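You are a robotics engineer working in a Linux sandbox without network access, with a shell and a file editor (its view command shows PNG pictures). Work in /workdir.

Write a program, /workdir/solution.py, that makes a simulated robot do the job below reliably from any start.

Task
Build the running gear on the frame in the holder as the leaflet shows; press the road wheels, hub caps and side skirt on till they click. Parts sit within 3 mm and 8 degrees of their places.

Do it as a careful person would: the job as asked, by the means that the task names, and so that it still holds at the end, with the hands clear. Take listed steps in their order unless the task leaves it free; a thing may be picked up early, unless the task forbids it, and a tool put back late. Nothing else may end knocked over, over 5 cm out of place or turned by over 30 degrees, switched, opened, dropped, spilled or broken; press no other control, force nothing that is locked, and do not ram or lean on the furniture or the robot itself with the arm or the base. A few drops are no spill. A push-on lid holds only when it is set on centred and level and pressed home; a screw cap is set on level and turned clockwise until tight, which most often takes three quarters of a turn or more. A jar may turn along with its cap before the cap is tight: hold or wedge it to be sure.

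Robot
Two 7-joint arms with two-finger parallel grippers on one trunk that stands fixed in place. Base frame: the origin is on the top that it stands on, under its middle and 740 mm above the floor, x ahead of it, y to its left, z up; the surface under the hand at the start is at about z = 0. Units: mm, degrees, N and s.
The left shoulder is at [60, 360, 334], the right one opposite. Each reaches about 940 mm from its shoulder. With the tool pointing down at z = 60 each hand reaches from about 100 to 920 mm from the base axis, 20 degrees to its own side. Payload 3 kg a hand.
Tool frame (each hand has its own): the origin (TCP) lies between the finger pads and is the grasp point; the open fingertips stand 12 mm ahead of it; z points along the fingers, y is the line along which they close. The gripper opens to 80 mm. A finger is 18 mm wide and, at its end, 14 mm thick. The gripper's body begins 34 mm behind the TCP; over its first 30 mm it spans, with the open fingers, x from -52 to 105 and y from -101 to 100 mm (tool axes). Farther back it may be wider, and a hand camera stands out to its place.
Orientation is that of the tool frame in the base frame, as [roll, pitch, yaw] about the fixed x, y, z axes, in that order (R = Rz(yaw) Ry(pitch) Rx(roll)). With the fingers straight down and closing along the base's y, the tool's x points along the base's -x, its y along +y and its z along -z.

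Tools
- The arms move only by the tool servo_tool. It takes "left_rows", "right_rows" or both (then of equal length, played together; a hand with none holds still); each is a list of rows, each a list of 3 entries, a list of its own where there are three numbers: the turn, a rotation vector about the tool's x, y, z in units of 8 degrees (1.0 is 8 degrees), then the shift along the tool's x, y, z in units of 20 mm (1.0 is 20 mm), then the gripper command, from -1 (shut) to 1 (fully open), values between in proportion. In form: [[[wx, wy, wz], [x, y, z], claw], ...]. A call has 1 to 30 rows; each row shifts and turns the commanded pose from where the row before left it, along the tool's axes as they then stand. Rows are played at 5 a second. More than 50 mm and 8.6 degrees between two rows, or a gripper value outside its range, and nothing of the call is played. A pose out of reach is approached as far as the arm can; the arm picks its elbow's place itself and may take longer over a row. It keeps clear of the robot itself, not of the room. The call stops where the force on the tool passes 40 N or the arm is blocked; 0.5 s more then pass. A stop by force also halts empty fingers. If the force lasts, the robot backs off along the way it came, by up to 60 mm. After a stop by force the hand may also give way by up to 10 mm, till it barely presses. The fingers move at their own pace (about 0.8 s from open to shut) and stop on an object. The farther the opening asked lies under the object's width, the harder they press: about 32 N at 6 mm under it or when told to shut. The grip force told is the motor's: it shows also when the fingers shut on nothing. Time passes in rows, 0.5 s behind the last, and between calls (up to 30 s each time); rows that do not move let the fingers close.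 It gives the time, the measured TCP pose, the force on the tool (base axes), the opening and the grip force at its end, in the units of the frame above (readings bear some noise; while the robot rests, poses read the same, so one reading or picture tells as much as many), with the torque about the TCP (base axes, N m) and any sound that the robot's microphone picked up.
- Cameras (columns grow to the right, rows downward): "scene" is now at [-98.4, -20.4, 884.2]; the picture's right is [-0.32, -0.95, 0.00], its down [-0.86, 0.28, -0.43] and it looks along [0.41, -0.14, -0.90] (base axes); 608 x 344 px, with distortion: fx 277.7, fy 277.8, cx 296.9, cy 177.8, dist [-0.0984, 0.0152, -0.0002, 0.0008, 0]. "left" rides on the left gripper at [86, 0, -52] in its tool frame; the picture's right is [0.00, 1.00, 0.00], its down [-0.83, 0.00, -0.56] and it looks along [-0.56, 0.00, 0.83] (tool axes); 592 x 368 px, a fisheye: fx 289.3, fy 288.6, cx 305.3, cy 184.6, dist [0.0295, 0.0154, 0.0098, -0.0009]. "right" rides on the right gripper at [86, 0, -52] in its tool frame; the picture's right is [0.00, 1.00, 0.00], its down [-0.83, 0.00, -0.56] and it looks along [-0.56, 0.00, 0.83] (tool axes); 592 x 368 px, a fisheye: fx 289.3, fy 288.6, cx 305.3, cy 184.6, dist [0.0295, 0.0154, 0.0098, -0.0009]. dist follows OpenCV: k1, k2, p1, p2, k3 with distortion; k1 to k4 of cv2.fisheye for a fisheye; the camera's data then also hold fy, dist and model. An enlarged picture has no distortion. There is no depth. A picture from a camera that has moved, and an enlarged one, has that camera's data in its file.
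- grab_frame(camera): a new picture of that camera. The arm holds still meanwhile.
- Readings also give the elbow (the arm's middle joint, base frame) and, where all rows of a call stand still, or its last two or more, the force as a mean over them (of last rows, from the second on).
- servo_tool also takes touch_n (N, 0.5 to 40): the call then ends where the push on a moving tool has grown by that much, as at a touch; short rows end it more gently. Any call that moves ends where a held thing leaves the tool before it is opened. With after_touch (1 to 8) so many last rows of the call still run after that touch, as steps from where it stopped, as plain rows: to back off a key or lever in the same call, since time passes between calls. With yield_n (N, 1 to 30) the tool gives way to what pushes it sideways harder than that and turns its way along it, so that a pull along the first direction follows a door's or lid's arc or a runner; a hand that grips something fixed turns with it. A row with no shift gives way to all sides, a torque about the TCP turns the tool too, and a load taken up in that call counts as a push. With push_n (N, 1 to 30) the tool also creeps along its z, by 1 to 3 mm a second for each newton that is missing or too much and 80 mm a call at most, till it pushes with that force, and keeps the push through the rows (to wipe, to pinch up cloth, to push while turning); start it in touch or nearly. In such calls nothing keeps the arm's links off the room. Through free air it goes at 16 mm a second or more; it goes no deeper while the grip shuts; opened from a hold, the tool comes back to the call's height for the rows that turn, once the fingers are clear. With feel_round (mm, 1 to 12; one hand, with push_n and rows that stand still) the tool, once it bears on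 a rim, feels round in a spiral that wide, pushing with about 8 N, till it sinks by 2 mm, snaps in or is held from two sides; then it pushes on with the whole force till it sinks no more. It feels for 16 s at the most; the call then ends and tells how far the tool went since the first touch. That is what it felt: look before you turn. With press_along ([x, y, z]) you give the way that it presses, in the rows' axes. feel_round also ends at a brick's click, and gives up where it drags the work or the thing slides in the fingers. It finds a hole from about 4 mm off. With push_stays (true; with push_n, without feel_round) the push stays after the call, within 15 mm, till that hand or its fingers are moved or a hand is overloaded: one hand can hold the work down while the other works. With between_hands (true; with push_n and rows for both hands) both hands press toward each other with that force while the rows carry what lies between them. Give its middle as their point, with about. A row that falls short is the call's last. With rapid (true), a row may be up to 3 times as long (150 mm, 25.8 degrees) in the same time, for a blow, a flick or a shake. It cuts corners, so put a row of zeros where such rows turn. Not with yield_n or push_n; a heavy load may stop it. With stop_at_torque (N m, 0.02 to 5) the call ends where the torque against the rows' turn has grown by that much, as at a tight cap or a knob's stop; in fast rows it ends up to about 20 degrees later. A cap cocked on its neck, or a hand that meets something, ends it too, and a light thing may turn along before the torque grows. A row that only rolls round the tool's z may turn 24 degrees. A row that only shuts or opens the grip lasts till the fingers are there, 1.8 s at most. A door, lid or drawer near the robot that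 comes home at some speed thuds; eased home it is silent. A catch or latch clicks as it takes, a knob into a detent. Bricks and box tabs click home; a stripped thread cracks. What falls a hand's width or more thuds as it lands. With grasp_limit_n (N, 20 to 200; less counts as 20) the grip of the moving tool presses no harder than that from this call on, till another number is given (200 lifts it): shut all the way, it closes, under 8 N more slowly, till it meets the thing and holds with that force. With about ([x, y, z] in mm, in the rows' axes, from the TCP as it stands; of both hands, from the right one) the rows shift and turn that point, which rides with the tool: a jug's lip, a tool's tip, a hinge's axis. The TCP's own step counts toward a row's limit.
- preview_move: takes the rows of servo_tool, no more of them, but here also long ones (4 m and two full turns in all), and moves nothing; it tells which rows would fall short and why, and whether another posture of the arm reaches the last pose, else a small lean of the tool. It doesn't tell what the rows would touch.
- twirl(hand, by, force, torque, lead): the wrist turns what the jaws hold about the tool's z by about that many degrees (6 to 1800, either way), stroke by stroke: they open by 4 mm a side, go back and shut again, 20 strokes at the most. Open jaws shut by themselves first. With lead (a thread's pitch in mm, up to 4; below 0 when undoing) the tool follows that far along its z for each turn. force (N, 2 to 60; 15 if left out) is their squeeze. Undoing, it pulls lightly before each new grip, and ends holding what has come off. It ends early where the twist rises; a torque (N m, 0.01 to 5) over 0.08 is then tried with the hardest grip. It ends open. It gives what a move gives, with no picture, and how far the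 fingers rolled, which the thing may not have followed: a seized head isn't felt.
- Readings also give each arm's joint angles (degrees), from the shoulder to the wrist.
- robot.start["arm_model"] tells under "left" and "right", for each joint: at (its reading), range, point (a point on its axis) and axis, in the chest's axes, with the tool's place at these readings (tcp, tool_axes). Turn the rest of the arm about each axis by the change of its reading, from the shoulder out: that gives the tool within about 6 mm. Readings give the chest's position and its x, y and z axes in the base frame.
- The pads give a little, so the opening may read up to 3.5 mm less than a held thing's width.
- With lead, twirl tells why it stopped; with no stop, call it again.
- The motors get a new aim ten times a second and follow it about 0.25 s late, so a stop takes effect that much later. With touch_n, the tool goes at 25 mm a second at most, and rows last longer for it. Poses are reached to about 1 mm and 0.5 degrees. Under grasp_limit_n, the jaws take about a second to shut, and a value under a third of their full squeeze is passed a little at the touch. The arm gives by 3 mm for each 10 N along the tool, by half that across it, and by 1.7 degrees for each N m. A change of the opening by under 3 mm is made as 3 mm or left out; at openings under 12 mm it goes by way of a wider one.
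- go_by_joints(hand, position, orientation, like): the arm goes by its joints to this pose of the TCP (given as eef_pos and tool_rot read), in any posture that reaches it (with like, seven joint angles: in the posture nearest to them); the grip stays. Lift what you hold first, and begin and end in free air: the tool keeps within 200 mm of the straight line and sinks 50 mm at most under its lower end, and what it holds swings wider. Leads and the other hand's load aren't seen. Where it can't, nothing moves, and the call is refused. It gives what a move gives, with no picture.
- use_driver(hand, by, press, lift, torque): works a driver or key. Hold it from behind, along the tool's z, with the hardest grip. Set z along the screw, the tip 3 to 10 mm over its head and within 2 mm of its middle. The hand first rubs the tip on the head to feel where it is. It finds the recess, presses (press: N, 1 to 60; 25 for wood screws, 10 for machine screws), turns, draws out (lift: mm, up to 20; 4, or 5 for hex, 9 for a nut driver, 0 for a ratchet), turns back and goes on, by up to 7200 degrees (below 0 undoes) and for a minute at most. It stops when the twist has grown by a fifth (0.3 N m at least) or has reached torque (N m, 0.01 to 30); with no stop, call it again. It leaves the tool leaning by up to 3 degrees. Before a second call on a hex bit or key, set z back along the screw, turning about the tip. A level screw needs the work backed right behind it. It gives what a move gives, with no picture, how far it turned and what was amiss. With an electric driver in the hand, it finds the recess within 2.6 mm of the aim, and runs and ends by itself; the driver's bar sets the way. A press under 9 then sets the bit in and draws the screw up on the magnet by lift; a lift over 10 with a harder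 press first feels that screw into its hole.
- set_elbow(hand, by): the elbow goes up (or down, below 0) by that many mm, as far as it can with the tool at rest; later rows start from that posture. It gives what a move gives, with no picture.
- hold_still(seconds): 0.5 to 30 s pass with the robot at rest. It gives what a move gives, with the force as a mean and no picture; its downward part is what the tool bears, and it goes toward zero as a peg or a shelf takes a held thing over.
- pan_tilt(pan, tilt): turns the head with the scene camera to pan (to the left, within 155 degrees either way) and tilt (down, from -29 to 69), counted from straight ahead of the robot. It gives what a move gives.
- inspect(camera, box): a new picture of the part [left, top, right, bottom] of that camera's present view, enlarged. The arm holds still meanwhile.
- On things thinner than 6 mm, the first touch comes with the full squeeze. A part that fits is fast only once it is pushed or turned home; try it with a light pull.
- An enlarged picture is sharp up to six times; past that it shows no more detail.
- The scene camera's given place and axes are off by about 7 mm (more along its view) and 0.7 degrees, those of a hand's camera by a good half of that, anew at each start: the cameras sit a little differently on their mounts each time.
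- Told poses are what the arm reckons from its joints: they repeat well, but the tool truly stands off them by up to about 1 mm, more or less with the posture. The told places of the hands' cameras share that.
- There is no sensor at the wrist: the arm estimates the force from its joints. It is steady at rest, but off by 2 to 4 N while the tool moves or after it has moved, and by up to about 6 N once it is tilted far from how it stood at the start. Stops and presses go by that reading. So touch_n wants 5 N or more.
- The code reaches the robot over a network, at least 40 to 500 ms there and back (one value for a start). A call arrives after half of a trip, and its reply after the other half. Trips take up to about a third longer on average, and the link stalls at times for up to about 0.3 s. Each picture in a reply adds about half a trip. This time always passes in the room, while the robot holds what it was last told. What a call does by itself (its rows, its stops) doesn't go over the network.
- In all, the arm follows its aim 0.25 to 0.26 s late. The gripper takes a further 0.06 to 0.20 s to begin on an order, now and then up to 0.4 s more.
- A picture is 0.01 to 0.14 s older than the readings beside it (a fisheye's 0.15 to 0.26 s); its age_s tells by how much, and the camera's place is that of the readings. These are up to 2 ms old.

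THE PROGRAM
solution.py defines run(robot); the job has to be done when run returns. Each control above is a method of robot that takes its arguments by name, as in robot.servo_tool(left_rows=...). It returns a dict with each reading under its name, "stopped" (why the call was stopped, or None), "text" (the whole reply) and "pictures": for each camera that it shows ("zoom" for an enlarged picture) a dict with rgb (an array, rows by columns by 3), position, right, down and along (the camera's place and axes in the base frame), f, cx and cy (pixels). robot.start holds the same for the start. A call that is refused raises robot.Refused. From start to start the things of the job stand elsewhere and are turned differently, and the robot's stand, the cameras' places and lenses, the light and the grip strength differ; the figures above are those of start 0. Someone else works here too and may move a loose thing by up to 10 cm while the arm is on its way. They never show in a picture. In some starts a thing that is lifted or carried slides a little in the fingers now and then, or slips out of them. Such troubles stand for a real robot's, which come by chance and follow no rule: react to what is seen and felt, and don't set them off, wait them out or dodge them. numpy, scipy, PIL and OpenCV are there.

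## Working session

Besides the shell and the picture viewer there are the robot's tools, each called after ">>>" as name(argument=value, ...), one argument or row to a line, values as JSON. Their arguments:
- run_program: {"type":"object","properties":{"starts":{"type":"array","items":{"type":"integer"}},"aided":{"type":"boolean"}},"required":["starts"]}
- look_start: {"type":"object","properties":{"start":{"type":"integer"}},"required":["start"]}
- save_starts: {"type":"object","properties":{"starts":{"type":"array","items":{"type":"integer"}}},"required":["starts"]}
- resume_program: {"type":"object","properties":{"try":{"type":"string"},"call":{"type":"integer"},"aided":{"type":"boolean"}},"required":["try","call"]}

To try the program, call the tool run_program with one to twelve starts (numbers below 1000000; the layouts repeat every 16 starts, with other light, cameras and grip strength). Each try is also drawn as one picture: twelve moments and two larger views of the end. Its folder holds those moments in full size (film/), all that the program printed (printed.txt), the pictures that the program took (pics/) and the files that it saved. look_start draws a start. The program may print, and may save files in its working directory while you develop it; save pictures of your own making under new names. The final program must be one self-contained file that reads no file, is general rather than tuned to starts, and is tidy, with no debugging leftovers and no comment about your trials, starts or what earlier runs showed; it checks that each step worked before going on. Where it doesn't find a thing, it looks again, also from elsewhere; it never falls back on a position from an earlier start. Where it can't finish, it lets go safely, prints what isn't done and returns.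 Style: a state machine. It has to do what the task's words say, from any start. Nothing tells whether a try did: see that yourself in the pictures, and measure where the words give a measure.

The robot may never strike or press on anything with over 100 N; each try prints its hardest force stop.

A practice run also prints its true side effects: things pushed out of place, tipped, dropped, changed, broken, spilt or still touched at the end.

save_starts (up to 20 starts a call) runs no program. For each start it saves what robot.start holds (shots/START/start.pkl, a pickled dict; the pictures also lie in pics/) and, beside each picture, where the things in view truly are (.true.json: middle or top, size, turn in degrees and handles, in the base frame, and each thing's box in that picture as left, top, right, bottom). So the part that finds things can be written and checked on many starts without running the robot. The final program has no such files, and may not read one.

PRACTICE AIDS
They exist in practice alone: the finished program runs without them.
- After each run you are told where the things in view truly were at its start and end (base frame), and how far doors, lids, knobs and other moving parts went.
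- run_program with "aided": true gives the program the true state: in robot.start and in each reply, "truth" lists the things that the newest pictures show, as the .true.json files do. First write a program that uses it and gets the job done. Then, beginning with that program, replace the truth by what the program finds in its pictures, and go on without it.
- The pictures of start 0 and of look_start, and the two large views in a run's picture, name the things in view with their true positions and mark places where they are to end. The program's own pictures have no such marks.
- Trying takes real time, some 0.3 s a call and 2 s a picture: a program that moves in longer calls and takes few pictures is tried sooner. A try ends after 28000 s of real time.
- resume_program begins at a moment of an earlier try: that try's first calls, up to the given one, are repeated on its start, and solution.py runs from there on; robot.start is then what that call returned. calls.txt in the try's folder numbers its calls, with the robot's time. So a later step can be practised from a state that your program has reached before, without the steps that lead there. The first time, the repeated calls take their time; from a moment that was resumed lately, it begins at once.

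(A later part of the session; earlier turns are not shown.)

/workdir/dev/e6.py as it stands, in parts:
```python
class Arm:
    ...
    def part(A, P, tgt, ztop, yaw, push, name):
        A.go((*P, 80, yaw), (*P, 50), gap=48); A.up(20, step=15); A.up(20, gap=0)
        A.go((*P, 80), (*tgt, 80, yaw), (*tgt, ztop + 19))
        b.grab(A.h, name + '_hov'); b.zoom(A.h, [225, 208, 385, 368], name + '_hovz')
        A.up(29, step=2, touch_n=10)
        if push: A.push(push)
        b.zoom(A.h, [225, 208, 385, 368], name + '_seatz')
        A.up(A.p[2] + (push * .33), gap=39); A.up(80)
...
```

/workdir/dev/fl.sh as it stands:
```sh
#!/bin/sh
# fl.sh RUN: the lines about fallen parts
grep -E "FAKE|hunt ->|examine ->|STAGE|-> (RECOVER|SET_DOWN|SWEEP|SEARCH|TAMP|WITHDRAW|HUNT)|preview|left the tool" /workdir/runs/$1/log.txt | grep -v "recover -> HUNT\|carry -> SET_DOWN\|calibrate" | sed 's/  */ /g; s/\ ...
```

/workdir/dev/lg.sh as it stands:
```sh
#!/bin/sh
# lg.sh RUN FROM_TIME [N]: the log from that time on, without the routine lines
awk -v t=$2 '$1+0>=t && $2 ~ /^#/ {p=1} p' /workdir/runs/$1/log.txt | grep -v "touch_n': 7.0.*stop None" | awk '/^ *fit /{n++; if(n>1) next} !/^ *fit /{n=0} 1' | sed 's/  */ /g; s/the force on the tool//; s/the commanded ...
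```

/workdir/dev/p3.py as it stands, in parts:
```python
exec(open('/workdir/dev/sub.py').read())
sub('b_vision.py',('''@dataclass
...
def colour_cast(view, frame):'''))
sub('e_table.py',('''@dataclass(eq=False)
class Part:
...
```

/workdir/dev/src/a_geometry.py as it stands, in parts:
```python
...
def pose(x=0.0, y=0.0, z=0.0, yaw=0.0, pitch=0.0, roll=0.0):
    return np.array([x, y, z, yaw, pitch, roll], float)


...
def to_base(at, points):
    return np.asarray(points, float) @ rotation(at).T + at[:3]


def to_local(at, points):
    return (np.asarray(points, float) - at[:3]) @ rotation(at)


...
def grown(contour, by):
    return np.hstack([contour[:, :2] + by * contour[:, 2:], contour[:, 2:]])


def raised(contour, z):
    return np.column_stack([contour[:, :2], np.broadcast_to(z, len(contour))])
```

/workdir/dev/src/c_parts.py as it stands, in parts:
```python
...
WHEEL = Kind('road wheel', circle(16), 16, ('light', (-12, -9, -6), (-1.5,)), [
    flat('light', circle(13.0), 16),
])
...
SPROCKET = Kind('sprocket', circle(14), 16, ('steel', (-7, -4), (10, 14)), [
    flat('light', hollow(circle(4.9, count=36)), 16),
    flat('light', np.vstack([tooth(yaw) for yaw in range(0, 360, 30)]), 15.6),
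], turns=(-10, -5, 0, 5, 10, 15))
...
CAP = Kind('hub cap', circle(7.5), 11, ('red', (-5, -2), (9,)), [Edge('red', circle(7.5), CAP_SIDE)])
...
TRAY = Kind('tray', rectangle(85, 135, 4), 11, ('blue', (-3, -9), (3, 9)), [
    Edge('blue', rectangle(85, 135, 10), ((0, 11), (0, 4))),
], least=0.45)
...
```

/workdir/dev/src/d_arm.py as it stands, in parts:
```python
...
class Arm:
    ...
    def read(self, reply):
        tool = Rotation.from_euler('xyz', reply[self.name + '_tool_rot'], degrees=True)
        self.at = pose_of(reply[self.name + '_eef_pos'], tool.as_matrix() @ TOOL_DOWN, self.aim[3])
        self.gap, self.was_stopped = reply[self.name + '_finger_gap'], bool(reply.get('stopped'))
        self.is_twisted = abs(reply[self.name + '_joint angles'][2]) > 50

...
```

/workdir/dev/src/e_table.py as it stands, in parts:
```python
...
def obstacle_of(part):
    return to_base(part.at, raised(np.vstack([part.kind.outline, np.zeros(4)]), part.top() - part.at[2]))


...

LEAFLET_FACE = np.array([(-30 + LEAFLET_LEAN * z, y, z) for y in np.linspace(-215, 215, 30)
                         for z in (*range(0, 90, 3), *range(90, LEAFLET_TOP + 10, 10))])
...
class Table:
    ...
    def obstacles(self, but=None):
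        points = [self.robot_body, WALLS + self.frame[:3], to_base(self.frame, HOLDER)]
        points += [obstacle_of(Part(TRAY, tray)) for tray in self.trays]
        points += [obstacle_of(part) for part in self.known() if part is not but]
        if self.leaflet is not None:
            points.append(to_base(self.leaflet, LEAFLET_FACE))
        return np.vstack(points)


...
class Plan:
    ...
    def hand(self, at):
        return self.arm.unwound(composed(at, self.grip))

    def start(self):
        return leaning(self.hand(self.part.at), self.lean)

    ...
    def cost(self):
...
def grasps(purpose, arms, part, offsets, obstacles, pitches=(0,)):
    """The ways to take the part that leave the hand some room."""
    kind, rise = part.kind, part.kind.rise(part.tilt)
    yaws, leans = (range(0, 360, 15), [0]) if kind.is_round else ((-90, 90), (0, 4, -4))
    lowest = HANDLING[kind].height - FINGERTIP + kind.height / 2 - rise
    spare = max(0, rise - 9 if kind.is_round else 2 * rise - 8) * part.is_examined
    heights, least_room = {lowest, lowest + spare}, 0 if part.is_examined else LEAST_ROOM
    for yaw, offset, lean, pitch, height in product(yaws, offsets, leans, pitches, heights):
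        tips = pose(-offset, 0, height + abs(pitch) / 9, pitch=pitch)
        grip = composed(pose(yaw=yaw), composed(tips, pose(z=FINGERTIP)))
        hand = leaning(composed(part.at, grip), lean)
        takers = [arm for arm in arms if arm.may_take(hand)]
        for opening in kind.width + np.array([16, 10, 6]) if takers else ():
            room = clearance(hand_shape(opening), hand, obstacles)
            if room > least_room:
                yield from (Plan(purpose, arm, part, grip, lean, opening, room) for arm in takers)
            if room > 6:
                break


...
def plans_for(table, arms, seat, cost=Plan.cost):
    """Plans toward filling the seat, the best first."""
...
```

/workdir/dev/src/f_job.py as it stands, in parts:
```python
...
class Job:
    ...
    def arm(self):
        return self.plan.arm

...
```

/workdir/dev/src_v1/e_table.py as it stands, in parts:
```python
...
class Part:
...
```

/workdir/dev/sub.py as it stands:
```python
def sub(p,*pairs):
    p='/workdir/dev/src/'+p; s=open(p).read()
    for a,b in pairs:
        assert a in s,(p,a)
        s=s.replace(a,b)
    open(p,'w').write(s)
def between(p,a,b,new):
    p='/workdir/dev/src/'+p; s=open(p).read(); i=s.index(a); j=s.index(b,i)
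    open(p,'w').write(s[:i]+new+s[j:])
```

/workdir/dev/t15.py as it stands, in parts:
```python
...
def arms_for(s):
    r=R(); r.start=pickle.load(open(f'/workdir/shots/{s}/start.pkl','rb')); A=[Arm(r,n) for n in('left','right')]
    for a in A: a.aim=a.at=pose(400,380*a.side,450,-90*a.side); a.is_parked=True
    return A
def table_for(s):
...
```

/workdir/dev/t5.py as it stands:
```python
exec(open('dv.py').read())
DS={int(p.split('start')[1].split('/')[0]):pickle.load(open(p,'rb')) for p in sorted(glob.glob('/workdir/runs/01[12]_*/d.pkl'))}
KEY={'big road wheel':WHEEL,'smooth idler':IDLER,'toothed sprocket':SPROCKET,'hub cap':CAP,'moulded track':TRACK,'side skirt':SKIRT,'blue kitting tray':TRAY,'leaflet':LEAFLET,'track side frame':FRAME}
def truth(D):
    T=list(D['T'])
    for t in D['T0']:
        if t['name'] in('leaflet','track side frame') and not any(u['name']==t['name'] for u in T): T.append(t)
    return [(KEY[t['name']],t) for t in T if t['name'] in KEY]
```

>>> run_program(
  starts=[49,50,51,54,56,59],
  aided=true,
)

```text
start 49: the program ran to its end; ended at 978 s after 481 calls; force stops 0; side effects: none; picture: runs/034_start49/film.png
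truly, at the start (base frame, mm): smooth idler middle [423.0, 333.0, 14.0], turned -87.0 degrees; toothed sprocket middle [463.0, -362.0, 14.0], turned -85.0 degrees; moulded track middle [184.0, 42.0, 9.0], turned 93.0 degrees; big road wheel middle [308.0, 254.0, 14.0], turned -87.0 degrees; big road wheel middle [388.0, 259.0, 14.0], turned -87.0 degrees; big road wheel middle [468.0, 264.0, 14.0], turned -87.0 degrees; big road wheel middle [338.0, -301.0, 14.0], turned -85.0 degrees; big road wheel middle [417.0, -294.0, 14.0], turned -85.0 degrees; big road wheel middle [497.0, -287.0, 14.0], turned -85.0 degrees; hub cap middle [343.0, 328.0, 11.0], turned -87.0 degrees; hub cap middle [384.0, -369.0, 11.0], turned -85.0 degrees; side skirt middle [501.0, 15.0, 6.0], turned 98.0 degrees; leaflet middle [650.0, 10.0, 133.0], turned -91.0 degrees; blue kitting tray middle [385.0, 295.0, 7.0], turned -87.0 degrees; track side frame middle [380.0, -10.0, 25.0], turned -90.0 degrees
truly, at the end (base frame, mm): smooth idler middle [423.0, 333.0, 14.0], turned -87.0 degrees; toothed sprocket middle [463.0, -377.0, 19.0], turned 167.0 degrees; moulded track middle [184.0, 42.0, 9.0], turned 93.0 degrees; big road wheel middle [369.0, -110.0, 23.0], turned -102.0 degrees; big road wheel middle [369.0, 10.0, 23.0], turned -86.0 degrees; big road wheel middle [369.0, 50.0, 23.0], turned -86.0 degrees; big road wheel middle [369.0, -70.0, 23.0], turned -84.0 degrees; big road wheel middle [369.0, 90.0, 23.0], turned -69.0 degrees; big road wheel middle [369.0, -30.0, 23.0], turned -85.0 degrees; hub cap middle [343.0, 328.0, 11.0], turned -87.0 degrees; hub cap middle [392.0, -371.0, 11.0], turned -85.0 degrees; side skirt middle [501.0, 15.0, 6.0], turned 98.0 degrees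; blue kitting tray middle [429.0, -332.0, 7.0], turned -85.0 degrees
Not done: sprocket, idler, front hub cap, rear hub cap, track, side skirt

start 50: the program ran to its end; ended at 612 s after 382 calls; force stops 0; side effects: none; picture: runs/034_start50/film.png
truly, at the start (base frame, mm): smooth idler middle [398.0, 272.0, 14.0], turned -112.0 degrees; toothed sprocket middle [515.0, -436.0, 14.0], turned -87.0 degrees; moulded track middle [132.0, -104.0, 9.0], turned -97.0 degrees; big road wheel middle [259.0, 250.0, 14.0], turned -112.0 degrees; big road wheel middle [334.0, 221.0, 14.0], turned -112.0 degrees; big road wheel middle [408.0, 191.0, 14.0], turned -112.0 degrees; big road wheel middle [391.0, -370.0, 14.0], turned -87.0 degrees; big road wheel middle [471.0, -366.0, 14.0], turned -87.0 degrees; big road wheel middle [551.0, -362.0, 14.0], turned -87.0 degrees; hub cap middle [323.0, 302.0, 11.0], turned -112.0 degrees; hub cap middle [435.0, -440.0, 11.0], turned -87.0 degrees; side skirt middle [465.0, -63.0, 6.0], turned -82.0 degrees; leaflet middle [648.0, -59.0, 133.0], turned -92.0 degrees; track side frame middle [380.0, -60.0, 25.0], turned -90.0 degrees; blue kitting tray middle [347.0, 254.0, 7.0], turned -112.0 degrees
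truly, at the end (base frame, mm): smooth idler middle [380.0, 79.0, 23.0], turned -135.0 degrees; toothed sprocket middle [381.0, -198.0, 23.0], turned -78.0 degrees; moulded track middle [373.0, -61.0, 23.0], turned -90.0 degrees; big road wheel middle [369.0, -160.0, 23.0], turned -126.0 degrees; big road wheel middle [369.0, -40.0, 23.0], turned -111.0 degrees; big road wheel middle [369.0, 0.0, 23.0], turned -109.0 degrees; big road wheel middle [369.0, 40.0, 23.0], turned -71.0 degrees; big road wheel middle [369.0, -80.0, 23.0], turned -87.0 degrees; big road wheel middle [369.0, -120.0, 23.0], turned -87.0 degrees; hub cap middle [381.0, -199.0, 37.0], turned -107.0 degrees; hub cap middle [381.0, 79.0, 37.0], turned -86.0 degrees; side skirt middle [400.0, -60.0, 38.0], turned -90.0 degrees
The running gear is complete.

start 51: the program ran to its end; ended at 612 s after 396 calls; force stops 0; side effects: none; picture: runs/034_start51/film.png
truly, at the start (base frame, mm): smooth idler middle [466.0, 369.0, 14.0], turned -82.0 degrees; toothed sprocket middle [420.0, -396.0, 14.0], turned -86.0 degrees; moulded track middle [130.0, -7.0, 9.0], turned -81.0 degrees; big road wheel middle [357.0, 282.0, 14.0], turned -82.0 degrees; big road wheel middle [436.0, 293.0, 14.0], turned -82.0 degrees; big road wheel middle [515.0, 303.0, 14.0], turned -82.0 degrees; big road wheel middle [296.0, -332.0, 14.0], turned -86.0 degrees; big road wheel middle [375.0, -327.0, 14.0], turned -86.0 degrees; big road wheel middle [455.0, -322.0, 14.0], turned -86.0 degrees; hub cap middle [387.0, 359.0, 11.0], turned -82.0 degrees; hub cap middle [340.0, -401.0, 11.0], turned -86.0 degrees; side skirt middle [284.0, 13.0, 6.0], turned -84.0 degrees; leaflet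 middle [644.0, -17.0, 133.0], turned -89.0 degrees; blue kitting tray middle [431.0, 328.0, 7.0], turned -82.0 degrees; track side frame middle [380.0, -10.0, 25.0], turned -90.0 degrees
truly, at the end (base frame, mm): smooth idler middle [381.0, 129.0, 23.0], turned -83.0 degrees; toothed sprocket middle [381.0, -149.0, 23.0], turned -96.0 degrees; moulded track middle [374.0, -10.0, 23.0], turned -90.0 degrees; big road wheel middle [369.0, 10.0, 23.0], turned -82.0 degrees; big road wheel middle [369.0, 50.0, 23.0], turned -82.0 degrees; big road wheel middle [369.0, 90.0, 23.0], turned -57.0 degrees; big road wheel middle [369.0, -110.0, 23.0], turned -102.0 degrees; big road wheel middle [369.0, -30.0, 23.0], turned -86.0 degrees; big road wheel middle [369.0, -70.0, 23.0], turned -86.0 degrees; hub cap middle [381.0, 129.0, 37.0], turned -101.0 degrees; hub cap middle [381.0, -149.0, 37.0], turned -103.0 degrees; side skirt middle [400.0, -10.0, 38.0], turned -90.0 degrees; blue kitting tray middle [378.0, -363.0, 7.0], turned -86.0 degrees; blue kitting tray middle [431.0, 328.0, 7.0], turned -82.0 degrees
The running gear is complete.

start 54: the program ran to its end; ended at 712 s after 385 calls; force stops 0; side effects: none; picture: runs/034_start54/film.png
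truly, at the start (base frame, mm): smooth idler middle [454.0, 385.0, 14.0], turned -74.0 degrees; toothed sprocket middle [371.0, -367.0, 14.0], turned -91.0 degrees; moulded track middle [202.0, 4.0, 10.0], turned 90.0 degrees; big road wheel middle [359.0, 283.0, 14.0], turned -74.0 degrees; big road wheel middle [436.0, 305.0, 14.0], turned -74.0 degrees; big road wheel middle [513.0, 326.0, 14.0], turned -74.0 degrees; big road wheel middle [253.0, -293.0, 14.0], turned -91.0 degrees; big road wheel middle [333.0, -294.0, 14.0], turned -91.0 degrees; big road wheel middle [413.0, -296.0, 14.0], turned -91.0 degrees; hub cap middle [377.0, 363.0, 11.0], turned -74.0 degrees; side skirt middle [510.0, -26.0, 6.0], turned -92.0 degrees; leaflet middle [648.0, -10.0, 133.0], turned -90.0 degrees; blue kitting tray middle [426.0, 339.0, 7.0], turned -74.0 degrees; track side frame middle [380.0, -10.0, 25.0], turned -90.0 degrees
truly, at the end (base frame, mm): smooth idler middle [381.0, 128.0, 23.0], turned -75.0 degrees; toothed sprocket middle [381.0, -149.0, 23.0], turned -98.0 degrees; moulded track middle [374.0, -9.0, 23.0], turned -90.0 degrees; big road wheel middle [369.0, 10.0, 23.0], turned -74.0 degrees; big road wheel middle [369.0, 50.0, 23.0], turned -75.0 degrees; big road wheel middle [369.0, 90.0, 23.0], turned -58.0 degrees; big road wheel middle [369.0, -110.0, 23.0], turned -77.0 degrees; big road wheel middle [369.0, -70.0, 23.0], turned -91.0 degrees; big road wheel middle [369.0, -30.0, 23.0], turned -91.0 degrees; hub cap middle [381.0, 129.0, 37.0], turned -74.0 degrees; hub cap middle [381.0, -149.0, 37.0], turned -91.0 degrees; side skirt middle [400.0, -10.0, 38.0], turned -90.0 degrees; blue kitting tray middle [426.0, 339.0, 7.0],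 turned -74.0 degrees
The running gear is complete.

start 56: the program ran to its end; ended at 725 s after 415 calls; force stops 0; side effects: none; picture: runs/034_start56/film.png
truly, at the start (base frame, mm): smooth idler middle [340.0, 373.0, 14.0], turned -83.0 degrees; toothed sprocket middle [324.0, -377.0, 14.0], turned -101.0 degrees; moulded track middle [233.0, 3.0, 11.0], turned -92.0 degrees; big road wheel middle [229.0, 287.0, 14.0], turned -83.0 degrees; big road wheel middle [309.0, 297.0, 14.0], turned -83.0 degrees; big road wheel middle [388.0, 307.0, 14.0], turned -83.0 degrees; big road wheel middle [221.0, -283.0, 14.0], turned -101.0 degrees; big road wheel middle [299.0, -298.0, 14.0], turned -101.0 degrees; big road wheel middle [378.0, -314.0, 14.0], turned -101.0 degrees; hub cap middle [260.0, 364.0, 11.0], turned -83.0 degrees; side skirt middle [478.0, 73.0, 6.0], turned -94.0 degrees; leaflet middle [642.0, -16.0, 133.0], turned -92.0 degrees; track side frame middle [380.0, -10.0, 25.0], turned -90.0 degrees; blue kitting tray middle [304.0, 333.0, 7.0], turned -83.0 degrees
truly, at the end (base frame, mm): smooth idler middle [381.0, 128.0, 23.0], turned -82.0 degrees; toothed sprocket middle [381.0, -150.0, 23.0], turned -96.0 degrees; moulded track middle [374.0, -10.0, 23.0], turned -90.0 degrees; big road wheel middle [369.0, -111.0, 23.0], turned -127.0 degrees; big road wheel middle [369.0, 89.0, 23.0], turned -63.0 degrees; big road wheel middle [369.0, 9.0, 23.0], turned -80.0 degrees; big road wheel middle [369.0, -71.0, 23.0], turned -73.0 degrees; big road wheel middle [369.0, -31.0, 23.0], turned -103.0 degrees; big road wheel middle [369.0, 49.0, 23.0], turned -103.0 degrees; hub cap middle [381.0, 128.0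, 37.0], turned -132.0 degrees; hub cap middle [381.0, -150.0, 37.0], turned -43.0 degrees; side skirt middle [400.0, -11.0, 38.0], turned -90.0 degrees
The running gear is complete.

start 59: the program ran to its end; ended at 721 s after 410 calls; force stops 1, the hardest at 40 N; side effects: none; picture: runs/034_start59/film.png
truly, at the start (base frame, mm): smooth idler middle [395.0, 376.0, 14.0], turned -85.0 degrees; toothed sprocket middle [443.0, -406.0, 14.0], turned -101.0 degrees; moulded track middle [191.0, 50.0, 10.0], turned -88.0 degrees; big road wheel middle [281.0, 294.0, 14.0], turned -85.0 degrees; big road wheel middle [361.0, 301.0, 14.0], turned -85.0 degrees; big road wheel middle [441.0, 307.0, 14.0], turned -85.0 degrees; big road wheel middle [340.0, -312.0, 14.0], turned -101.0 degrees; big road wheel middle [418.0, -327.0, 14.0], turned -101.0 degrees; big road wheel middle [497.0, -343.0, 14.0], turned -101.0 degrees; hub cap middle [315.0, 369.0, 11.0], turned -85.0 degrees; side skirt middle [488.0, -75.0, 6.0], turned -93.0 degrees; leaflet middle [639.0, 7.0, 133.0], turned -92.0 degrees; track side frame middle [380.0, -10.0, 25.0], turned -90.0 degrees; blue kitting tray middle [358.0, 336.0, 7.0], turned -85.0 degrees
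truly, at the end (base frame, mm): smooth idler middle [381.0, 129.0, 23.0], turned -85.0 degrees; toothed sprocket middle [381.0, -148.0, 23.0], turned -96.0 degrees; moulded track middle [374.0, -10.0, 23.0], turned -90.0 degrees; big road wheel middle [369.0, -110.0, 23.0], turned -101.0 degrees; big road wheel middle [369.0, 10.0, 23.0], turned -84.0 degrees; big road wheel middle [369.0, 50.0, 23.0], turned -85.0 degrees; big road wheel middle [369.0, -70.0, 23.0], turned -104.0 degrees; big road wheel middle [369.0, 90.0, 23.0], turned -88.0 degrees; big road wheel middle [369.0, -30.0, 23.0], turned -102.0 degrees; hub cap middle [381.0, -149.0, 37.0], turned -70.0 degrees; hub cap middle [381.0, 129.0, 37.0], turned -86.0 degrees; side skirt middle [400.0, -10.0, 38.0], turned -90.0 degrees; blue kitting tray middle [411.0, -363.0, 7.0], turned -101.0 degrees
The running gear is complete.
```

```bash
cd /workdir; t=$(grep "choose" runs/034_start49/log.txt | grep sprocket | head -1 | awk '{print $1}'); dev/lg.sh 034_start49 $t 70 | cut -c1-190
```

```text
 256.2 #160-163 release -> CHECK at [ 368.1 -111.9 84.7 73.8 0.1 -0.1] gap 40.1 tw 0
 fit road wheel guess [ 369.4 -111.1 15. 0. 0. 0. ] -> [369.07, -112.21, 16.77, 0.02, 0.0, 0.0] sup 1.00 inview 1.00
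 256.2 #163-164 check -> CHOOSE at [ 368.1 -111.9 84.7 73.8 0.1 -0.1] gap 40.1 tw 0
 256.2 #164-165 choose -> APPROACH sprocket SEAT right part [ 463.5 -363.5 6.1 -4.3] start [ 463.5 -363.5 20.6 85.7 0. 0. ] open 44 room 19.4 end [ 381.3 -149.5 29.5 90. 0. 0. ] tilt 0>0
 259.5 #165-167 approach -> CHOOSE spro[ 464. -364.1 6.1] hub [ 384.5 -370.6 5.8]
 259.5 #167-168 choose -> GRASP sprocket SEAT right part [ 464. -364.1 6.1 -4.2] start [ 464. -364.1 20.6 85.8 0. 0. ] open 44 room 20.0 end [ 381.3 -149.5 29.5 90. 0. 0. ] tilt 0>0
 267.4 #168-173 grasp -> CARRY at [ 463.9 -364.1 20.4 85.7 0.1 0. ] gap 26.6 tw 0 part-seat [ 82.5 -214. -8.9]
 #174 {} pos [ 444.9 -314.5 74.6] F [ 0.9 -0.9 0.7] gap 0.0 heard None stop row 5 (right hand): the held thing left the tool; 
 268.7 #173-174 carry -> RECOVER at [ 444.9 -314.5 74.6 86.5 0.2 -0.1] gap 0.0 tw 0 part-seat [ 63.5 -164.4 45.3]
 271.2 #174-176 recover -> HUNT 
 276.4 #176-181 hunt -> EXAMINE [ 538.1 -383.2 6. 0. ] [ 358.3 -107.6 13. 0. ] [358.3 87.9 13. 0. ] [ 464. -364.1 6.1 -4.2]
 FAKE truth [ 538. -382. 6.] yaw -70.0 tilt 180
 288.3 #181-188 examine -> CHOOSE sprocket [ 538.1 -384.1 5.8 0. -0. 0. ] tilt 180
 288.3 #188-189 choose -> APPROACH sprocket STAGE right part [ 538.1 -384.1 5.8 0. ] start [ 533.6 -379.6 22. 135. 32. -0. ] open 34 room 0.3 end [ 455.3 -354.1 22.2 90. 32. -0. ] tilt 180>1
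 301.8 #189-190 approach -> GRASP 
 #193 {'touch_n': 7.0} pos [ 534.6 -379.6 27. ] F [-0.5 -0.3 1.7] gap 33.7 heard None stop row 6 (right hand):  changed by as much as was asked; 
 #194 {'touch_n': 7.0} pos [ 534.8 -379.4 26.9] F [-0.1 0.2 2.3] gap 33.6 heard None stop row 2 (right hand):  changed by as much as was asked; 
 307.1 #190-194 grasp -> RECOVER at [ 534.8 -379.4 26.9 134.6 31.8 -0.3] gap 33.6 tw 0
 309.6 #194-196 recover -> HUNT 
 315.8 #196-201 hunt -> EXAMINE [ 539.6 -381.7 6. 0. ] [ 358.3 -107.6 13. 0. ] [358.3 87.9 13. 0. ] [ 538.1 -384.1 5.8 0. ]
 FAKE truth [ 540. -380. 6.] yaw -69.0 tilt 180
 327.6 #201-208 examine -> CHOOSE sprocket [ 539.6 -381.8 5.6 0. -0. 0. ] tilt 180
 327.6 #208-209 choose -> APPROACH sprocket STAGE right part [ 539.6 -381.8 5.6 0. ] start [ 533.3 -375.5 21.4 135. 48. 0. ] open 34 room 0.3 end [ 455.3 -351.5 21.9 90. 48. 0. ] tilt 180>18
 341.4 #209-210 approach -> GRASP 
 #213 {'touch_n': 7.0} pos [ 533.9 -375.3 26.9] F [-0.5 -1.3 1.6] gap 33.5 heard None stop row 6 (right hand):  changed by as much as was asked; 
 #214 {'touch_n': 7.0} pos [ 533.7 -375. 26.7] F [-1.6 -0.9 4.1] gap 33.4 heard None stop row 2 (right hand):  changed by as much as was asked; 
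 346.6 #210-214 grasp -> RECOVER at [ 533.7 -375. 26.7 134.5 48. -0.6] gap 33.4 tw 0
 349.0 #214-216 recover -> HUNT 
 355.4 #216-221 hunt -> EXAMINE [ 541.1 -380.2 6. 0. ] [ 358.3 -107.6 13. 0. ] [358.3 87.9 13. 0. ] [ 539.6 -381.8 5.6 0. ]
 FAKE truth [ 541. -379. 6.] yaw -69.0 tilt 180
 367.3 #221-228 examine -> CHOOSE sprocket [ 541.6 -380.7 5.8 0. -0. 0. ] tilt 180
 367.3 #228-229 choose -> APPROACH sprocket STAGE right part [ 541.6 -380.7 5.8 0. ] start [ 533.9 -376.2 21.7 150. 48. 0. ] open 34 room 0.1 end [ 455.3 -351.5 21.9 90. 48. 0. ] tilt 180>18
 380.2 #229-230 approach -> GRASP 
 #233 {'touch_n': 7.0} pos [ 534.1 -375.8 27. ] F [0.3 0.2 2.3] gap 34.1 heard None stop row 6 (right hand):  changed by as much as was asked; 
 #234 {'touch_n': 7.0} pos [ 534. -375.7 26.7] F [ 0.7 -0.1 2.5] gap 34.1 heard None stop row 2 (right hand):  changed by as much as was asked; 
 385.3 #230-234 grasp -> RECOVER at [ 534. -375.7 26.7 150.1 48.2 0.3] gap 34.1 tw 0
 387.6 #234-236 recover -> HUNT 
 394.5 #236-241 hunt -> EXAMINE [ 539.6 -383.2 6. 0. ] [ 358.3 -107.6 13. 0. ] [358.3 87.9 13. 0. ] [ 541.6 -380.7 5.8 0. ]
 FAKE truth [ 540. -381. 6.] yaw -69.0 tilt 180
 406.3 #241-248 examine -> CHOOSE sprocket [ 540.2 -382.9 5.8 0. -0. 0. ] tilt 180
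 406.3 #248-248 choose -> SEARCH sprocket STAGE right part [ 541.6 -380.7 5.8 0. ] start [ 533.9 -376.2 21.7 150. 48. 0. ] open 34 room 0.1 end [ 455.3 -351.5 21.9 90. 48. 0. ] tilt 180>180
 419.1 #248-253 search -> CHOOSE spro[ 540.2 -382.9 5.8] idle[423.7 333.1 6. ] hub [343.8 328.4 6. ] hub [ 385.4 -370.5 6. ] trac[182.8 41.8 2. 183.3] side[501.9 14.3 2. 187.6]
 419.1 #253-254 choose -> APPROACH sprocket STAGE right part [ 540.2 -382.9 5.8 0. ] start [ 533.9 -376.6 21.7 135. 48. 0. ] open 34 room 0.9 end [ 455.3 -351.5 21.9 90. 48. 0. ] tilt 180>18
 440.2 #254-255 approach -> GRASP 
 #258 {'touch_n': 7.0} pos [ 533.9 -376. 27.1] F [-0.3 -0.2 0.8] gap 33.8 heard None stop row 6 (right hand):  changed by as much as was asked; 
 #259 {'touch_n': 7.0} pos [ 533.7 -375.7 25.7] F [-0.4 0. 1.2] gap 33.8 heard None stop row 2 (right hand):  changed by as much as was asked; 
 445.4 #255-259 grasp -> RECOVER at [ 533.7 -375.7 25.7 134.3 48.1 -1. ] gap 33.8 tw 1
 447.9 #259-261 recover -> HUNT 
 455.4 #261-266 hunt -> EXAMINE [ 542.6 -381.7 6. 0. ] [ 358.3 -107.6 13. 0. ] [358.3 87.9 13. 0. ] [ 540.2 -382.9 5.8 0. ]
 FAKE truth [ 543. -381. 6.] yaw -69.0 tilt 180
 467.1 #266-273 examine -> CHOOSE sprocket [ 542.8 -381.9 5.4 0. 0. 0. ] tilt 180
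 484.0 #273-276 choose -> APPROACH sprocket STAGE left part [ 542.8 -381.9 5.4 0. ] start [ 535.1 -377.4 21.2 -210. 48. 0. ] open 34 room 0.3 end [ 599. 408.2 17.9 -135. 48. 0. ] tilt 180>18
 490.1 #276-277 approach -> GRASP 
 #281 {'touch_n': 7.0} pos [ 535.6 -377.6 28.5] F [ 0.9 0.7 -2.9] gap 34.1 heard None stop row 6 (left hand):  changed by as much as was asked; 
 #282 {'touch_n': 7.0} pos [ 535.6 -378.1 28.3] F [ 0.8 1.6 -1.6] gap 34.0 heard None stop row 2 (left hand):  changed by as much as was asked; 
 496.2 #277-282 grasp -> RECOVER at [ 535.6 -378.1 28.3 -209.6 48.1 0.3] gap 34.0 tw 0
 498.9 #282-284 recover -> HUNT 
 505.9 #284-289 hunt -> EXAMINE [ 541.1 -383.2 6. 0. ] [ 358.3 -107.6 13. 0. ] [358.3 87.9 13. 0. ] [ 542.8 -381.9 5.4 0. ]
 FAKE truth [ 541. -382. 6.] yaw -70.0 tilt 180
 517.6 #289-296 examine -> CHOOSE sprocket [ 541.3 -383.1 4.6 0. -0. 0. ] tilt 180
 517.6 #296-296 choose -> SEARCH sprocket STAGE left part [ 542.8 -381.9 5.4 0. ] start [ 535.1 -377.4 21.2 -210. 48. 0. ] open 34 room 0.3 end [ 599. 408.2 17.9 -135. 48. 0. ] tilt 180>180
 532.4 #296-301 search -> CHOOSE spro[ 541.3 -383.1 4.6] idle[423.7 333.1 6. ] hub [343.8 328.4 6. ] hub [ 386.8 -370.5 6. ] trac[182.8 41.8 2. 183.3] side[501.9 14.3 2. 187.7]
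 532.4 #301-302 choose -> APPROACH sprocket STAGE right part [ 541.3 -383.1 4.6 0. ] start [ 535. -376.8 20.5 135. 48. 0. ] open 34 room 0.9 end [ 455.3 -351.5 21.9 90. 48. 0. ] tilt 180>180
 555.7 #302-303 approach -> GRASP 
 #306 {'touch_n': 7.0} pos [ 535.2 -376.4 26.5] F [0.1 0. 1.1] gap 33.8 heard None stop row 6 (right hand):  changed by as much as was asked; 
 #307 {'touch_n': 7.0} pos [ 534.7 -376.5 24.8] F [ 0.5 -0.3 1. ] gap 33.8 heard None stop row 2 (right hand):  changed by as much as was asked; 
 560.9 #303-307 grasp -> RECOVER at [ 534.7 -376.5 24.8 134.1 48.1 -1.1] gap 33.8 tw 1
 563.4 #307-309 recover -> HUNT 
 570.8 #309-314 hunt -> EXAMINE [ 542.6 -381.7 6. 0. ] [ 358.3 -107.6 13. 0. ] [358.3 87.9 13. 0. ] [ 541.3 -383.1 4.6 0. ]
 FAKE truth [ 544. -381. 6.] yaw -69.0 tilt 180
```

```bash
cd /workdir/dev; ./fl.sh 034_start49 170 | tail -22; cat > /tmp/p.py <<'EOF'
exec(open('/workdir/dev/sub.py').read())
sub('e_table.py',
("LEAFLET_FACE = np","TRAY_RIM = np.vstack([raised(grown(TRAY.outline, by), TRAY.height) for by in (0, -3)])\n\nLEAFLET_FACE = np"),
("[obstacle_of(Part(TRAY, tray)) for tray in self.trays]","[to_base(tray, TRAY_RIM) for tray in self.trays]"),
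("spare = max(0, rise - 9 if kind.is_round else 2 * rise - 8) * part.is_examined","spare = (max(5.5, rise - 9) if kind.is_round else max(0, 2 * rise - 8)) * part.is_examined"))
EOF
python3 /tmp/p.py; cat > t48.py <<'EOF'
exec(open('t15.py').read().split("if __name__")[0])
for kind,at,tilt in ((SPROCKET,pose(538.1,-384.1,5.8),180),(SPROCKET,pose(538.1,-384.1,5.8),0),(WHEEL,pose(536,-382,6),0),(CAP,pose(545,-393,6),0),(WHEEL,pose(536,-382,14,30),90)):
    A=arms_for(1); tb=table_for(1)
    for seat in tb.seats:
        if seat.kind is kind: break
        seat.is_filled=True
    tb.loose=[p for p in tb.loose if not p.kind.is_round]+[Part(kind,at,tilt,True)]
    t0=time.time(); L=list(islice(plans_for(tb,A,seat),3))
    print(kind.name,at[:4],tilt,round(time.time()-t0,1), to_local(tb.trays[0],at[:3]),to_local(tb.trays[1],at[:3]))
    for p in L: print('    ',p.purpose.name,p.arm.name,p.start(),p.hand(p.goal),round(p.room,1),round(p.tilt),round(p.cost(),1))
EOF
OMP_NUM_THREADS=1 python3 t48.py | sed 's/  */ /g' & OMP_NUM_THREADS=1 python3 t15.py | cut -c1-260; wait
```

```text
 721 #368-375 examine -> EXAMINE sprocket [542 -384 4 0 0 0 ] tilt 180
 FAKE truth [542 -384 6] yaw -70 tilt 180
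 744 #375-384 examine -> EXAMINE sprocket [542 -384 4 0 0 0 ] tilt 180
 744 #384-384 examine -> SEARCH sprocket [542 -384 4 0 0 0 ] tilt 180
 757 #389-390 choose -> APPROACH sprocket STAGE right part [542 -384 4 0 ] start [537 -380 20 -45 -32 0 ] open 34 room 0 end [486 -535 18 180 -32 0 ] tilt 180>180
 785 #391-395 grasp -> RECOVER at [538 -379 26 -45 -31 0.5] gap 34 tw 1
 795 #397-402 hunt -> EXAMINE [544 -384 6 0 ] [358 -107 13 0 ] [358 87 13 0 ] [542 -384 4 0 ]
 FAKE truth [545 -383 6] yaw -70 tilt 180
 807 #402-409 examine -> CHOOSE sprocket [544 -384 5 0 -0 0 ] tilt 180
 807 #409-409 choose -> SEARCH sprocket STAGE right part [542 -384 4 0 ] start [537 -380 20 -45 -32 0 ] open 34 room 0 end [486 -535 18 180 -32 0 ] tilt 180>180
 819 #414-415 choose -> APPROACH sprocket STAGE right part [544 -384 5 0 ] start [540 -380 21 135 32 -0 ] open 34 room 0 end [455 -379 22 90 32 -0 ] tilt 180>180
 858 #422-428 set_down -> HUNT at [454 -378 74 89 31 0 ] gap 35 tw 0
 864 #428-433 hunt -> EXAMINE [454 -384 6 0 ] [358 -107 13 0 ] [358 87 13 0 ] [455 -385 6 -45 ]
 FAKE truth [455 -385 6] yaw 246 tilt 180
 876 #433-440 examine -> CHOOSE sprocket [454 -386 5 0 -0 0 ] tilt 180
 876 #440-441 choose -> APPROACH sprocket STAGE right part [454 -386 5 0 ] start [456 -390 21 105 -20 0 ] open 44 room 8 end [455 -379 28 90 48 0 ] tilt 180>112
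 917 #447-453 set_down -> HUNT at [454 -379 75 90 47 0.1] gap 36 tw 0
 924 #453-458 hunt -> EXAMINE [463 -378 6 0 ] [358 -107 13 0 ] [358 87 13 0 ] [455 -392 19 -5.7]
 FAKE truth [462 -377 11] yaw -90 tilt 90
 936 #458-465 examine -> CHOOSE sprocket [462 -377 11 91 -0 0 ] tilt -92
 936 #465-466 choose -> APPROACH sprocket STAGE right part [462 -377 11 91.2] start [461 -381 21 76 -20 0 ] open 44 room 8 end [455 -385 24 90 48 -0 ] tilt -92>28
 972 #473-479 set_down -> HUNT at [461 -381 74 76 -20 0 ] gap 36 tw 0
sprocket [ 538.1 -384.1 5.8 0. ] 180 10.5 [688.13 105.36 3.8 ] [ 64.1 111.94 3.8 ]
 STAGE right [ 539.16 -388.06 27.3 105. -20. 0. ] [ 430. -349.02 30.81 90. 48. 0. ] 0.6 112 106.7
 STAGE right [ 539.16 -388.06 27.3 105. -20. 0. ] [ 430. -349.02 30.81 90. 48. 0. ] 0.6 112 109.7
 STAGE right [ 539.16 -388.06 27.3 105. -20. 0. ] [ 430. -349.02 30.81 90. 48. 0. ] 0.6 112 109.7
sprocket [ 538.1 -384.1 5.8 0. ] 0 0.2 [688.13 105.36 3.8 ] [ 64.1 111.94 3.8 ]
 SEAT right [ 538.1 -384.1 25.8 90. 0. 0. ] [ 381. -149. 35. 90. 0. 0.] 0.8 0 40.4
 SEAT right [ 538.1 -384.1 25.8 75. 0. 0. ] [ 381. -149. 35. 90. 0. 0.] 0.8 0 41.4
 SEAT right [ 538.1 -384.1 25.8 105. 0. 0. ] [ 381. -149. 35. 90. 0. 0.] 0.8 0 41.4
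road wheel [ 536. -382. 6. 0.] 0 0.2 [685.88 103.41 4. ] [ 61.83 110.03 4. ]
 SEAT right [ 536. -382. 26. 90. 0. 0.] [369. 10. 35. 90. 0. 0.] 1.0 0 41.9
 SEAT right [ 536. -382. 26. 75. 0. 0.] [369. 10. 35. 90. 0. 0.] 1.0 0 42.9
 SEAT right [ 536. -382. 26. 105. 0. 0.] [369. 10. 35. 90. 0. 0.] 1.0 0 42.9
hub cap [ 545. -393. 6. 0.] 0 0.1 [697.49 111.62 4. ] [ 73.57 118.04 4. ]
 SEAT right [ 545. -393. 26. 90. 0. 0.] [381. 129. 51.5 90. 0. 0. ] 1.0 0 44.1
 SEAT right [ 545. -393. 26. 75. 0. 0.] [381. 129. 51.5 90. 0. 0. ] 1.0 0 45.1
 SEAT right [ 545. -393. 26. 105. 0. 0.] [381. 129. 51.5 90. 0. 0. ] 1.0 0 45.1
road wheel [ 536. -382. 14. 30.] 90 4.0 [685.88 103.41 12. ] [ 61.83 110.03 12. ]
 STAGE right [ 538.41 -381.35 28.57 195. -12. 0. ] [ 430. -355.56 26.89 90. 48. 0. ] 2.2 33 62.5
 STAGE right [ 536. -382. 27.5 195. 0. 0. ] [ 430. -355.91 26.54 90. 48. -0. ] 2.5 44 62.9
 STAGE right [ 536. -382. 27.5 180. 0. 0. ] [ 430. -355.91 27.05 90. 48. 0. ] 2.5 50 64.8
0 l0 l0!296 r0 r0 r0 r45[F p-20 r7 d[61, -16]] r0 r0 l0!298 r-0 NONE rear hub cap | track SEAT l off56 u203 r19.5 o16 L0 | side  DRAG r off0 u-26 r22.7 o46 L0 d[-16, 0, -7] | side  SEAT r off15 u57 r6.6 o6 L-4 17.2
1 l0 l-0 r0 r-0 r-0 r0!284 r0 l-0 r0 r0 | track SEAT r off56 u198 r21.6 o16 L0 | side  DRAG r off0 u-32 r18.0 o46 L0 d[-20, 0, -8] | side  STAGE r off0 u48 r7.2 o16 L-4 d[-231, 5, -25] | side  SEAT r off15 u182 r17.2 o16 L0 3.5
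2 l0 l-0 r0 r0 r-0 r0 r0 l-15 r0 r-15 | track SEAT l off56 u18 r11.1 o16 L-4 | side  SEAT r off25 u64 r3.3 o6 L0 1.7
3 l0 l0 l0 r0 r0 l0 r0 l-0 l0 r15[F p-12 r30 d[15, -34]] r0 | track SEAT r off56 u24 r8.5 o16 L0 | side  SEAT l off15 u28 r7.0 o16 L0 5.4
4 l0 r0 r-0 r0 r0 r15 r0 r0 r0 r45 | track SEAT l off56 u178 r25.6 o16 L0 | side  DRAG l off0 u-29 r15.0 o46 L0 d[-26, 0, 5] | side  SEAT l off15 u55 r6.7 o6 L0 2.4
5 r-0 l0 l0 r-15 l-0 r0 r-0 l0 l-0 l0 | track SEAT l off56 u11 r29.5 o16 L0 | side  DRAG l off0 u-48 r15.0 o46 L0 d[10, 0, -6] | side  SEAT l off15 u50 r6.4 o10 L4 2.2
6 l-0 l-0 l-0 r0 l0 l-30 r-0 l0 l15 NONE rear hub cap | track SEAT l off56 u199 r30.0 o16 L0 | side  DRAG l off0 u-39 r12.5 o46 L0 d[-38, 0, 2] | side  SEAT l off15 u48 r7.1 o6 L0 2.9
7 l-0 l0 l0 r0 l0 l-15 l0 l0 l0 l-45 | track SEAT l off56 u190 r15.5 o16 L0 | side  DRAG l off0 u-44 r21.0 o46 L0 d[-14, 0, -7] | side  SEAT l off15 u53 r6.2 o6 L4 3.1
8 l-0 r0 r-0 l0 l-30 r30 l-0 l0!280 r-45 l-60 | track SEAT l off56 u32 r23.9 o16 L0 | side  SEAT r off15 u41 r3.3 o16 L-4 1.4
9 r0 r0 l0!297 l-0 l-0 r0 r-0 l-0!297 r0 NONE rear hub cap | track SEAT r off56 u32 r29.5 o16 L0 | side  DRAG r off0 u-44 r15.0 o46 L0 d[-14, 0, 2] | side  STAGE r off24 u48 r7.4 o16 L-4 d[-231, 13, -25] | side  SEAT r off15 u180 r17.5 o16 L0 3.0
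10 r0 l0 l0 l-0 r0 l-45[F p-12 r7 d[31, 55]] l-15 l0 l-0 l0!299 NONE rear hub cap | track SEAT r off56 u183 r29.1 o16 L0 | side  STAGE r off0 u68 r3.1 o16 L-4 d[-227, 26, 11] | side  SEAT l off15 u173 r17.5 o16 L0 7.5
11 l0 l0 r0 r0 r0!284 r0 r0 l0 r0 r0 | track SEAT r off56 u23 r25.5 o16 L0 | side  DRAG r off0 u-37 r15.0 o46 L0 d[-20, 0, 3] | side  SEAT r off15 u56 r4.0 o6 L-4 1.7
12 l-0 l0!297 r0 r0 l0 r0 r0 l0 l0!279[F p-12 r29 d[34, 8]] l-0 l-0 | track SEAT r off56 u26 r10.8 o16 L0 | side  DRAG r off0 u-36 r15.0 o46 L0 d[-30, 0, -5] | side  SEAT r off15 u49 r7.5 o6 L0 11.2
13 r0 l0 l0 l0 l0 l-30 l0 l0 l-0 l-45 | track SEAT l off56 u179 r27.1 o16 L0 | side  DRAG l off0 u-39 r15.0 o46 L0 d[-16, 0, -6] | side  STAGE l off0 u56 r6.7 o6 L0 d[-221, 12, -25] | side  SEAT r off15 u178 r17.5 o16 L0 3.0
14 r0 l0 r0 l-0 r30 l-30[F p-12 r8 d[32, 50]] l-15 l-0 l-0 r0 l-60 | track SEAT l off48 u-3 r26.5 o16 L0 | side  SEAT r off25 u42 r4.7 o16 L-4 8.5
15 r0 l0 l0!291 l-0 r0 l-30[F p-12 r16 d[35, 26]] l-15 l0 l-0 l-15[F p-20 r18 d[47, 5]] l0 l-60!715 | track SEAT l off56 u-4 r21.3 o16 L0 | side  DRAG l off0 u-35 r15.0 o46 L0 d[-32, 0, 3] | side  SEAT l off15 u51 r5.5 o6 L0 14.7
```

```bash
cd /workdir && wc -l dev/src/*.py && cat dev/mk.sh && cat dev/dbg.py && cat dev/sm.sh && ls runs | tail -5
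```

```text
  113 dev/src/a_geometry.py
  250 dev/src/b_vision.py
  276 dev/src/c_parts.py
  159 dev/src/d_arm.py
  425 dev/src/e_table.py
  579 dev/src/f_job.py
 1802 total
cd /workdir; cat dev/src/[a-f]_*.py "$@" > solution.py; python3 -m pyflakes solution.py 2>/dev/null; python3 -c "import ast;ast.parse(open('solution.py').read())"


# ---- development logging
import pickle as _pk
_LOG = open('log.txt', 'w')
def _l(*a): print(*a, file=_LOG, flush=True)
np.set_printoptions(suppress=True, precision=1, linewidth=250)
_NOW = [0.0]; _N = [0]
class _Rob:
    def __init__(s, r): s._r = r; s.start = r.start; s.Refused = r.Refused
    def __getattr__(s, n):
        f = getattr(s._r, n)
        def g(**k):
            r = f(**k); _N[0] += 1
            _NOW[0] = r.get('time', _NOW[0])
            if n == 'servo_tool':
                side = 'left' if 'left_rows' in k else 'right'
                opt = {a: b for a, b in k.items() if 'rows' not in a}
                if r['stopped'] or r.get('heard') or opt:
                    _l(f"      #{_N[0]} {opt} pos {np.array(r[side+'_eef_pos'])} F {np.array(r[side+'_force'])} gap {r[side+'_finger_gap']} heard {r.get('heard')} stop {str(r['stopped'])[:110]}")
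            if n == 'servo_tool' and abs(r[side + '_elbow'][1]) > 500: _l(f"      #{_N[0]} ELBOW {side} {r[side + '_elbow']} hand {r[side + '_eef_pos']}")
            if n == 'go_by_joints' and (r['stopped'] or r.get('heard')): _l(f"      #{_N[0]} joints {k['hand']} stop {str(r['stopped'])[:100]} heard {r.get('heard')}")
            if n == 'preview_move' and 'every row is in reach' not in r['text']: _l('      preview', r['text'][:200])
            return r
        return g
def _wrap(name):
    f = getattr(Job, name)
    def g(self):
        n0 = _N[0]; r = f(self); p = self.plan
        x = ''
        if name == 'choose' and p: x = f"{self.seat.name if self.seat else ''} {p.purpose.name} {p.arm.name} part {p.part.at[:4]} start {p.start()} open {p.opening:.0f} room {p.room:.1f} end {p.hand(p.goal)} tilt {p.part.tilt:.0f}>{p.tilt:.0f}"
        elif name == 'hunt': x = ' '.join(str(q[:4]) for q in self.suspects)
        elif name == 'examine': x = ' '.join(f'{q.kind.name} {q.at} tilt {q.tilt:.0f}' for q in self.table.loose if q.is_examined)
        elif name in ('search', 'approach', 'recover', 'sweep'): x = ' '.join(f"{q.kind.name[:4]}{q.at[:3 if q.kind.is_round else 4]}" for q in (self.table.loose if name == 'search' else self.fresh))
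        elif name == 'calibrate': x = f"{[(a.frame, a.mount) for a in self.arms]} leaflet {self.table.leaflet}"
        elif p: x = f"at {p.arm.at} gap {p.arm.gap} tw {int(p.arm.is_twisted)}" + (f" part-seat {(composed(p.arm.at, self.held) - self.seat_pose())[:3]}" if self.held is not None else '')
        _l(f"{_NOW[0]:6.1f} #{n0}-{_N[0]} {name} -> {r.name} {x}")
        return r
    setattr(Job, name, g)
for _s in State:
    if hasattr(Job, _s.name.lower()): _wrap(_s.name.lower())
_fit = fit_thing
def fit_thing(view, kind, guess, spread, span, *a):
    r = _fit(view, kind, guess, spread, span, *a)
    if a: _l(f"      fit {kind.name} guess {guess} -> {np.round(r[0], 2).tolist()} sup {r[1]:.2f} inview {r[2]:.2f}")
    return r
def run(robot):
    job = Job(_Rob(robot))
    try: job.run()
    finally: _pk.dump({a.name: (a.frame, a.mount, a.cast) for a in job.arms} | {'scene': (job.table.frame, job.head_mount, job.head_cast)}, open('cal.pkl', 'wb'))
#!/bin/sh
# sm.sh NNN: one line per try, with the unusual transitions
for r in /workdir/runs/$1_*; do
 echo "$(basename $r) t=$(tail -1 $r/log.txt | cut -c1-7) $(tail -1 $r/printed.txt | cut -c1-80) | $(grep -E -- '-> (RECOVER|SET_DOWN|TAMP|SWEEP|DRAG|SURVEY)|choose -> SEARCH|insert -> CARRY' $r/log.txt | awk '{printf "%d:%s>%s ", $1,$3,$5}' | cut -c1-400) feel=$(grep -c feel_round $r/log.txt) tw=$(grep -c 'tw 1' $r/log.txt) lim=$(grep -c 'passed its limit' $r/log.txt) prev=$(grep -c preview $r/log.txt)"
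done
034_start50
034_start51
034_start54
034_start56
034_start59
```

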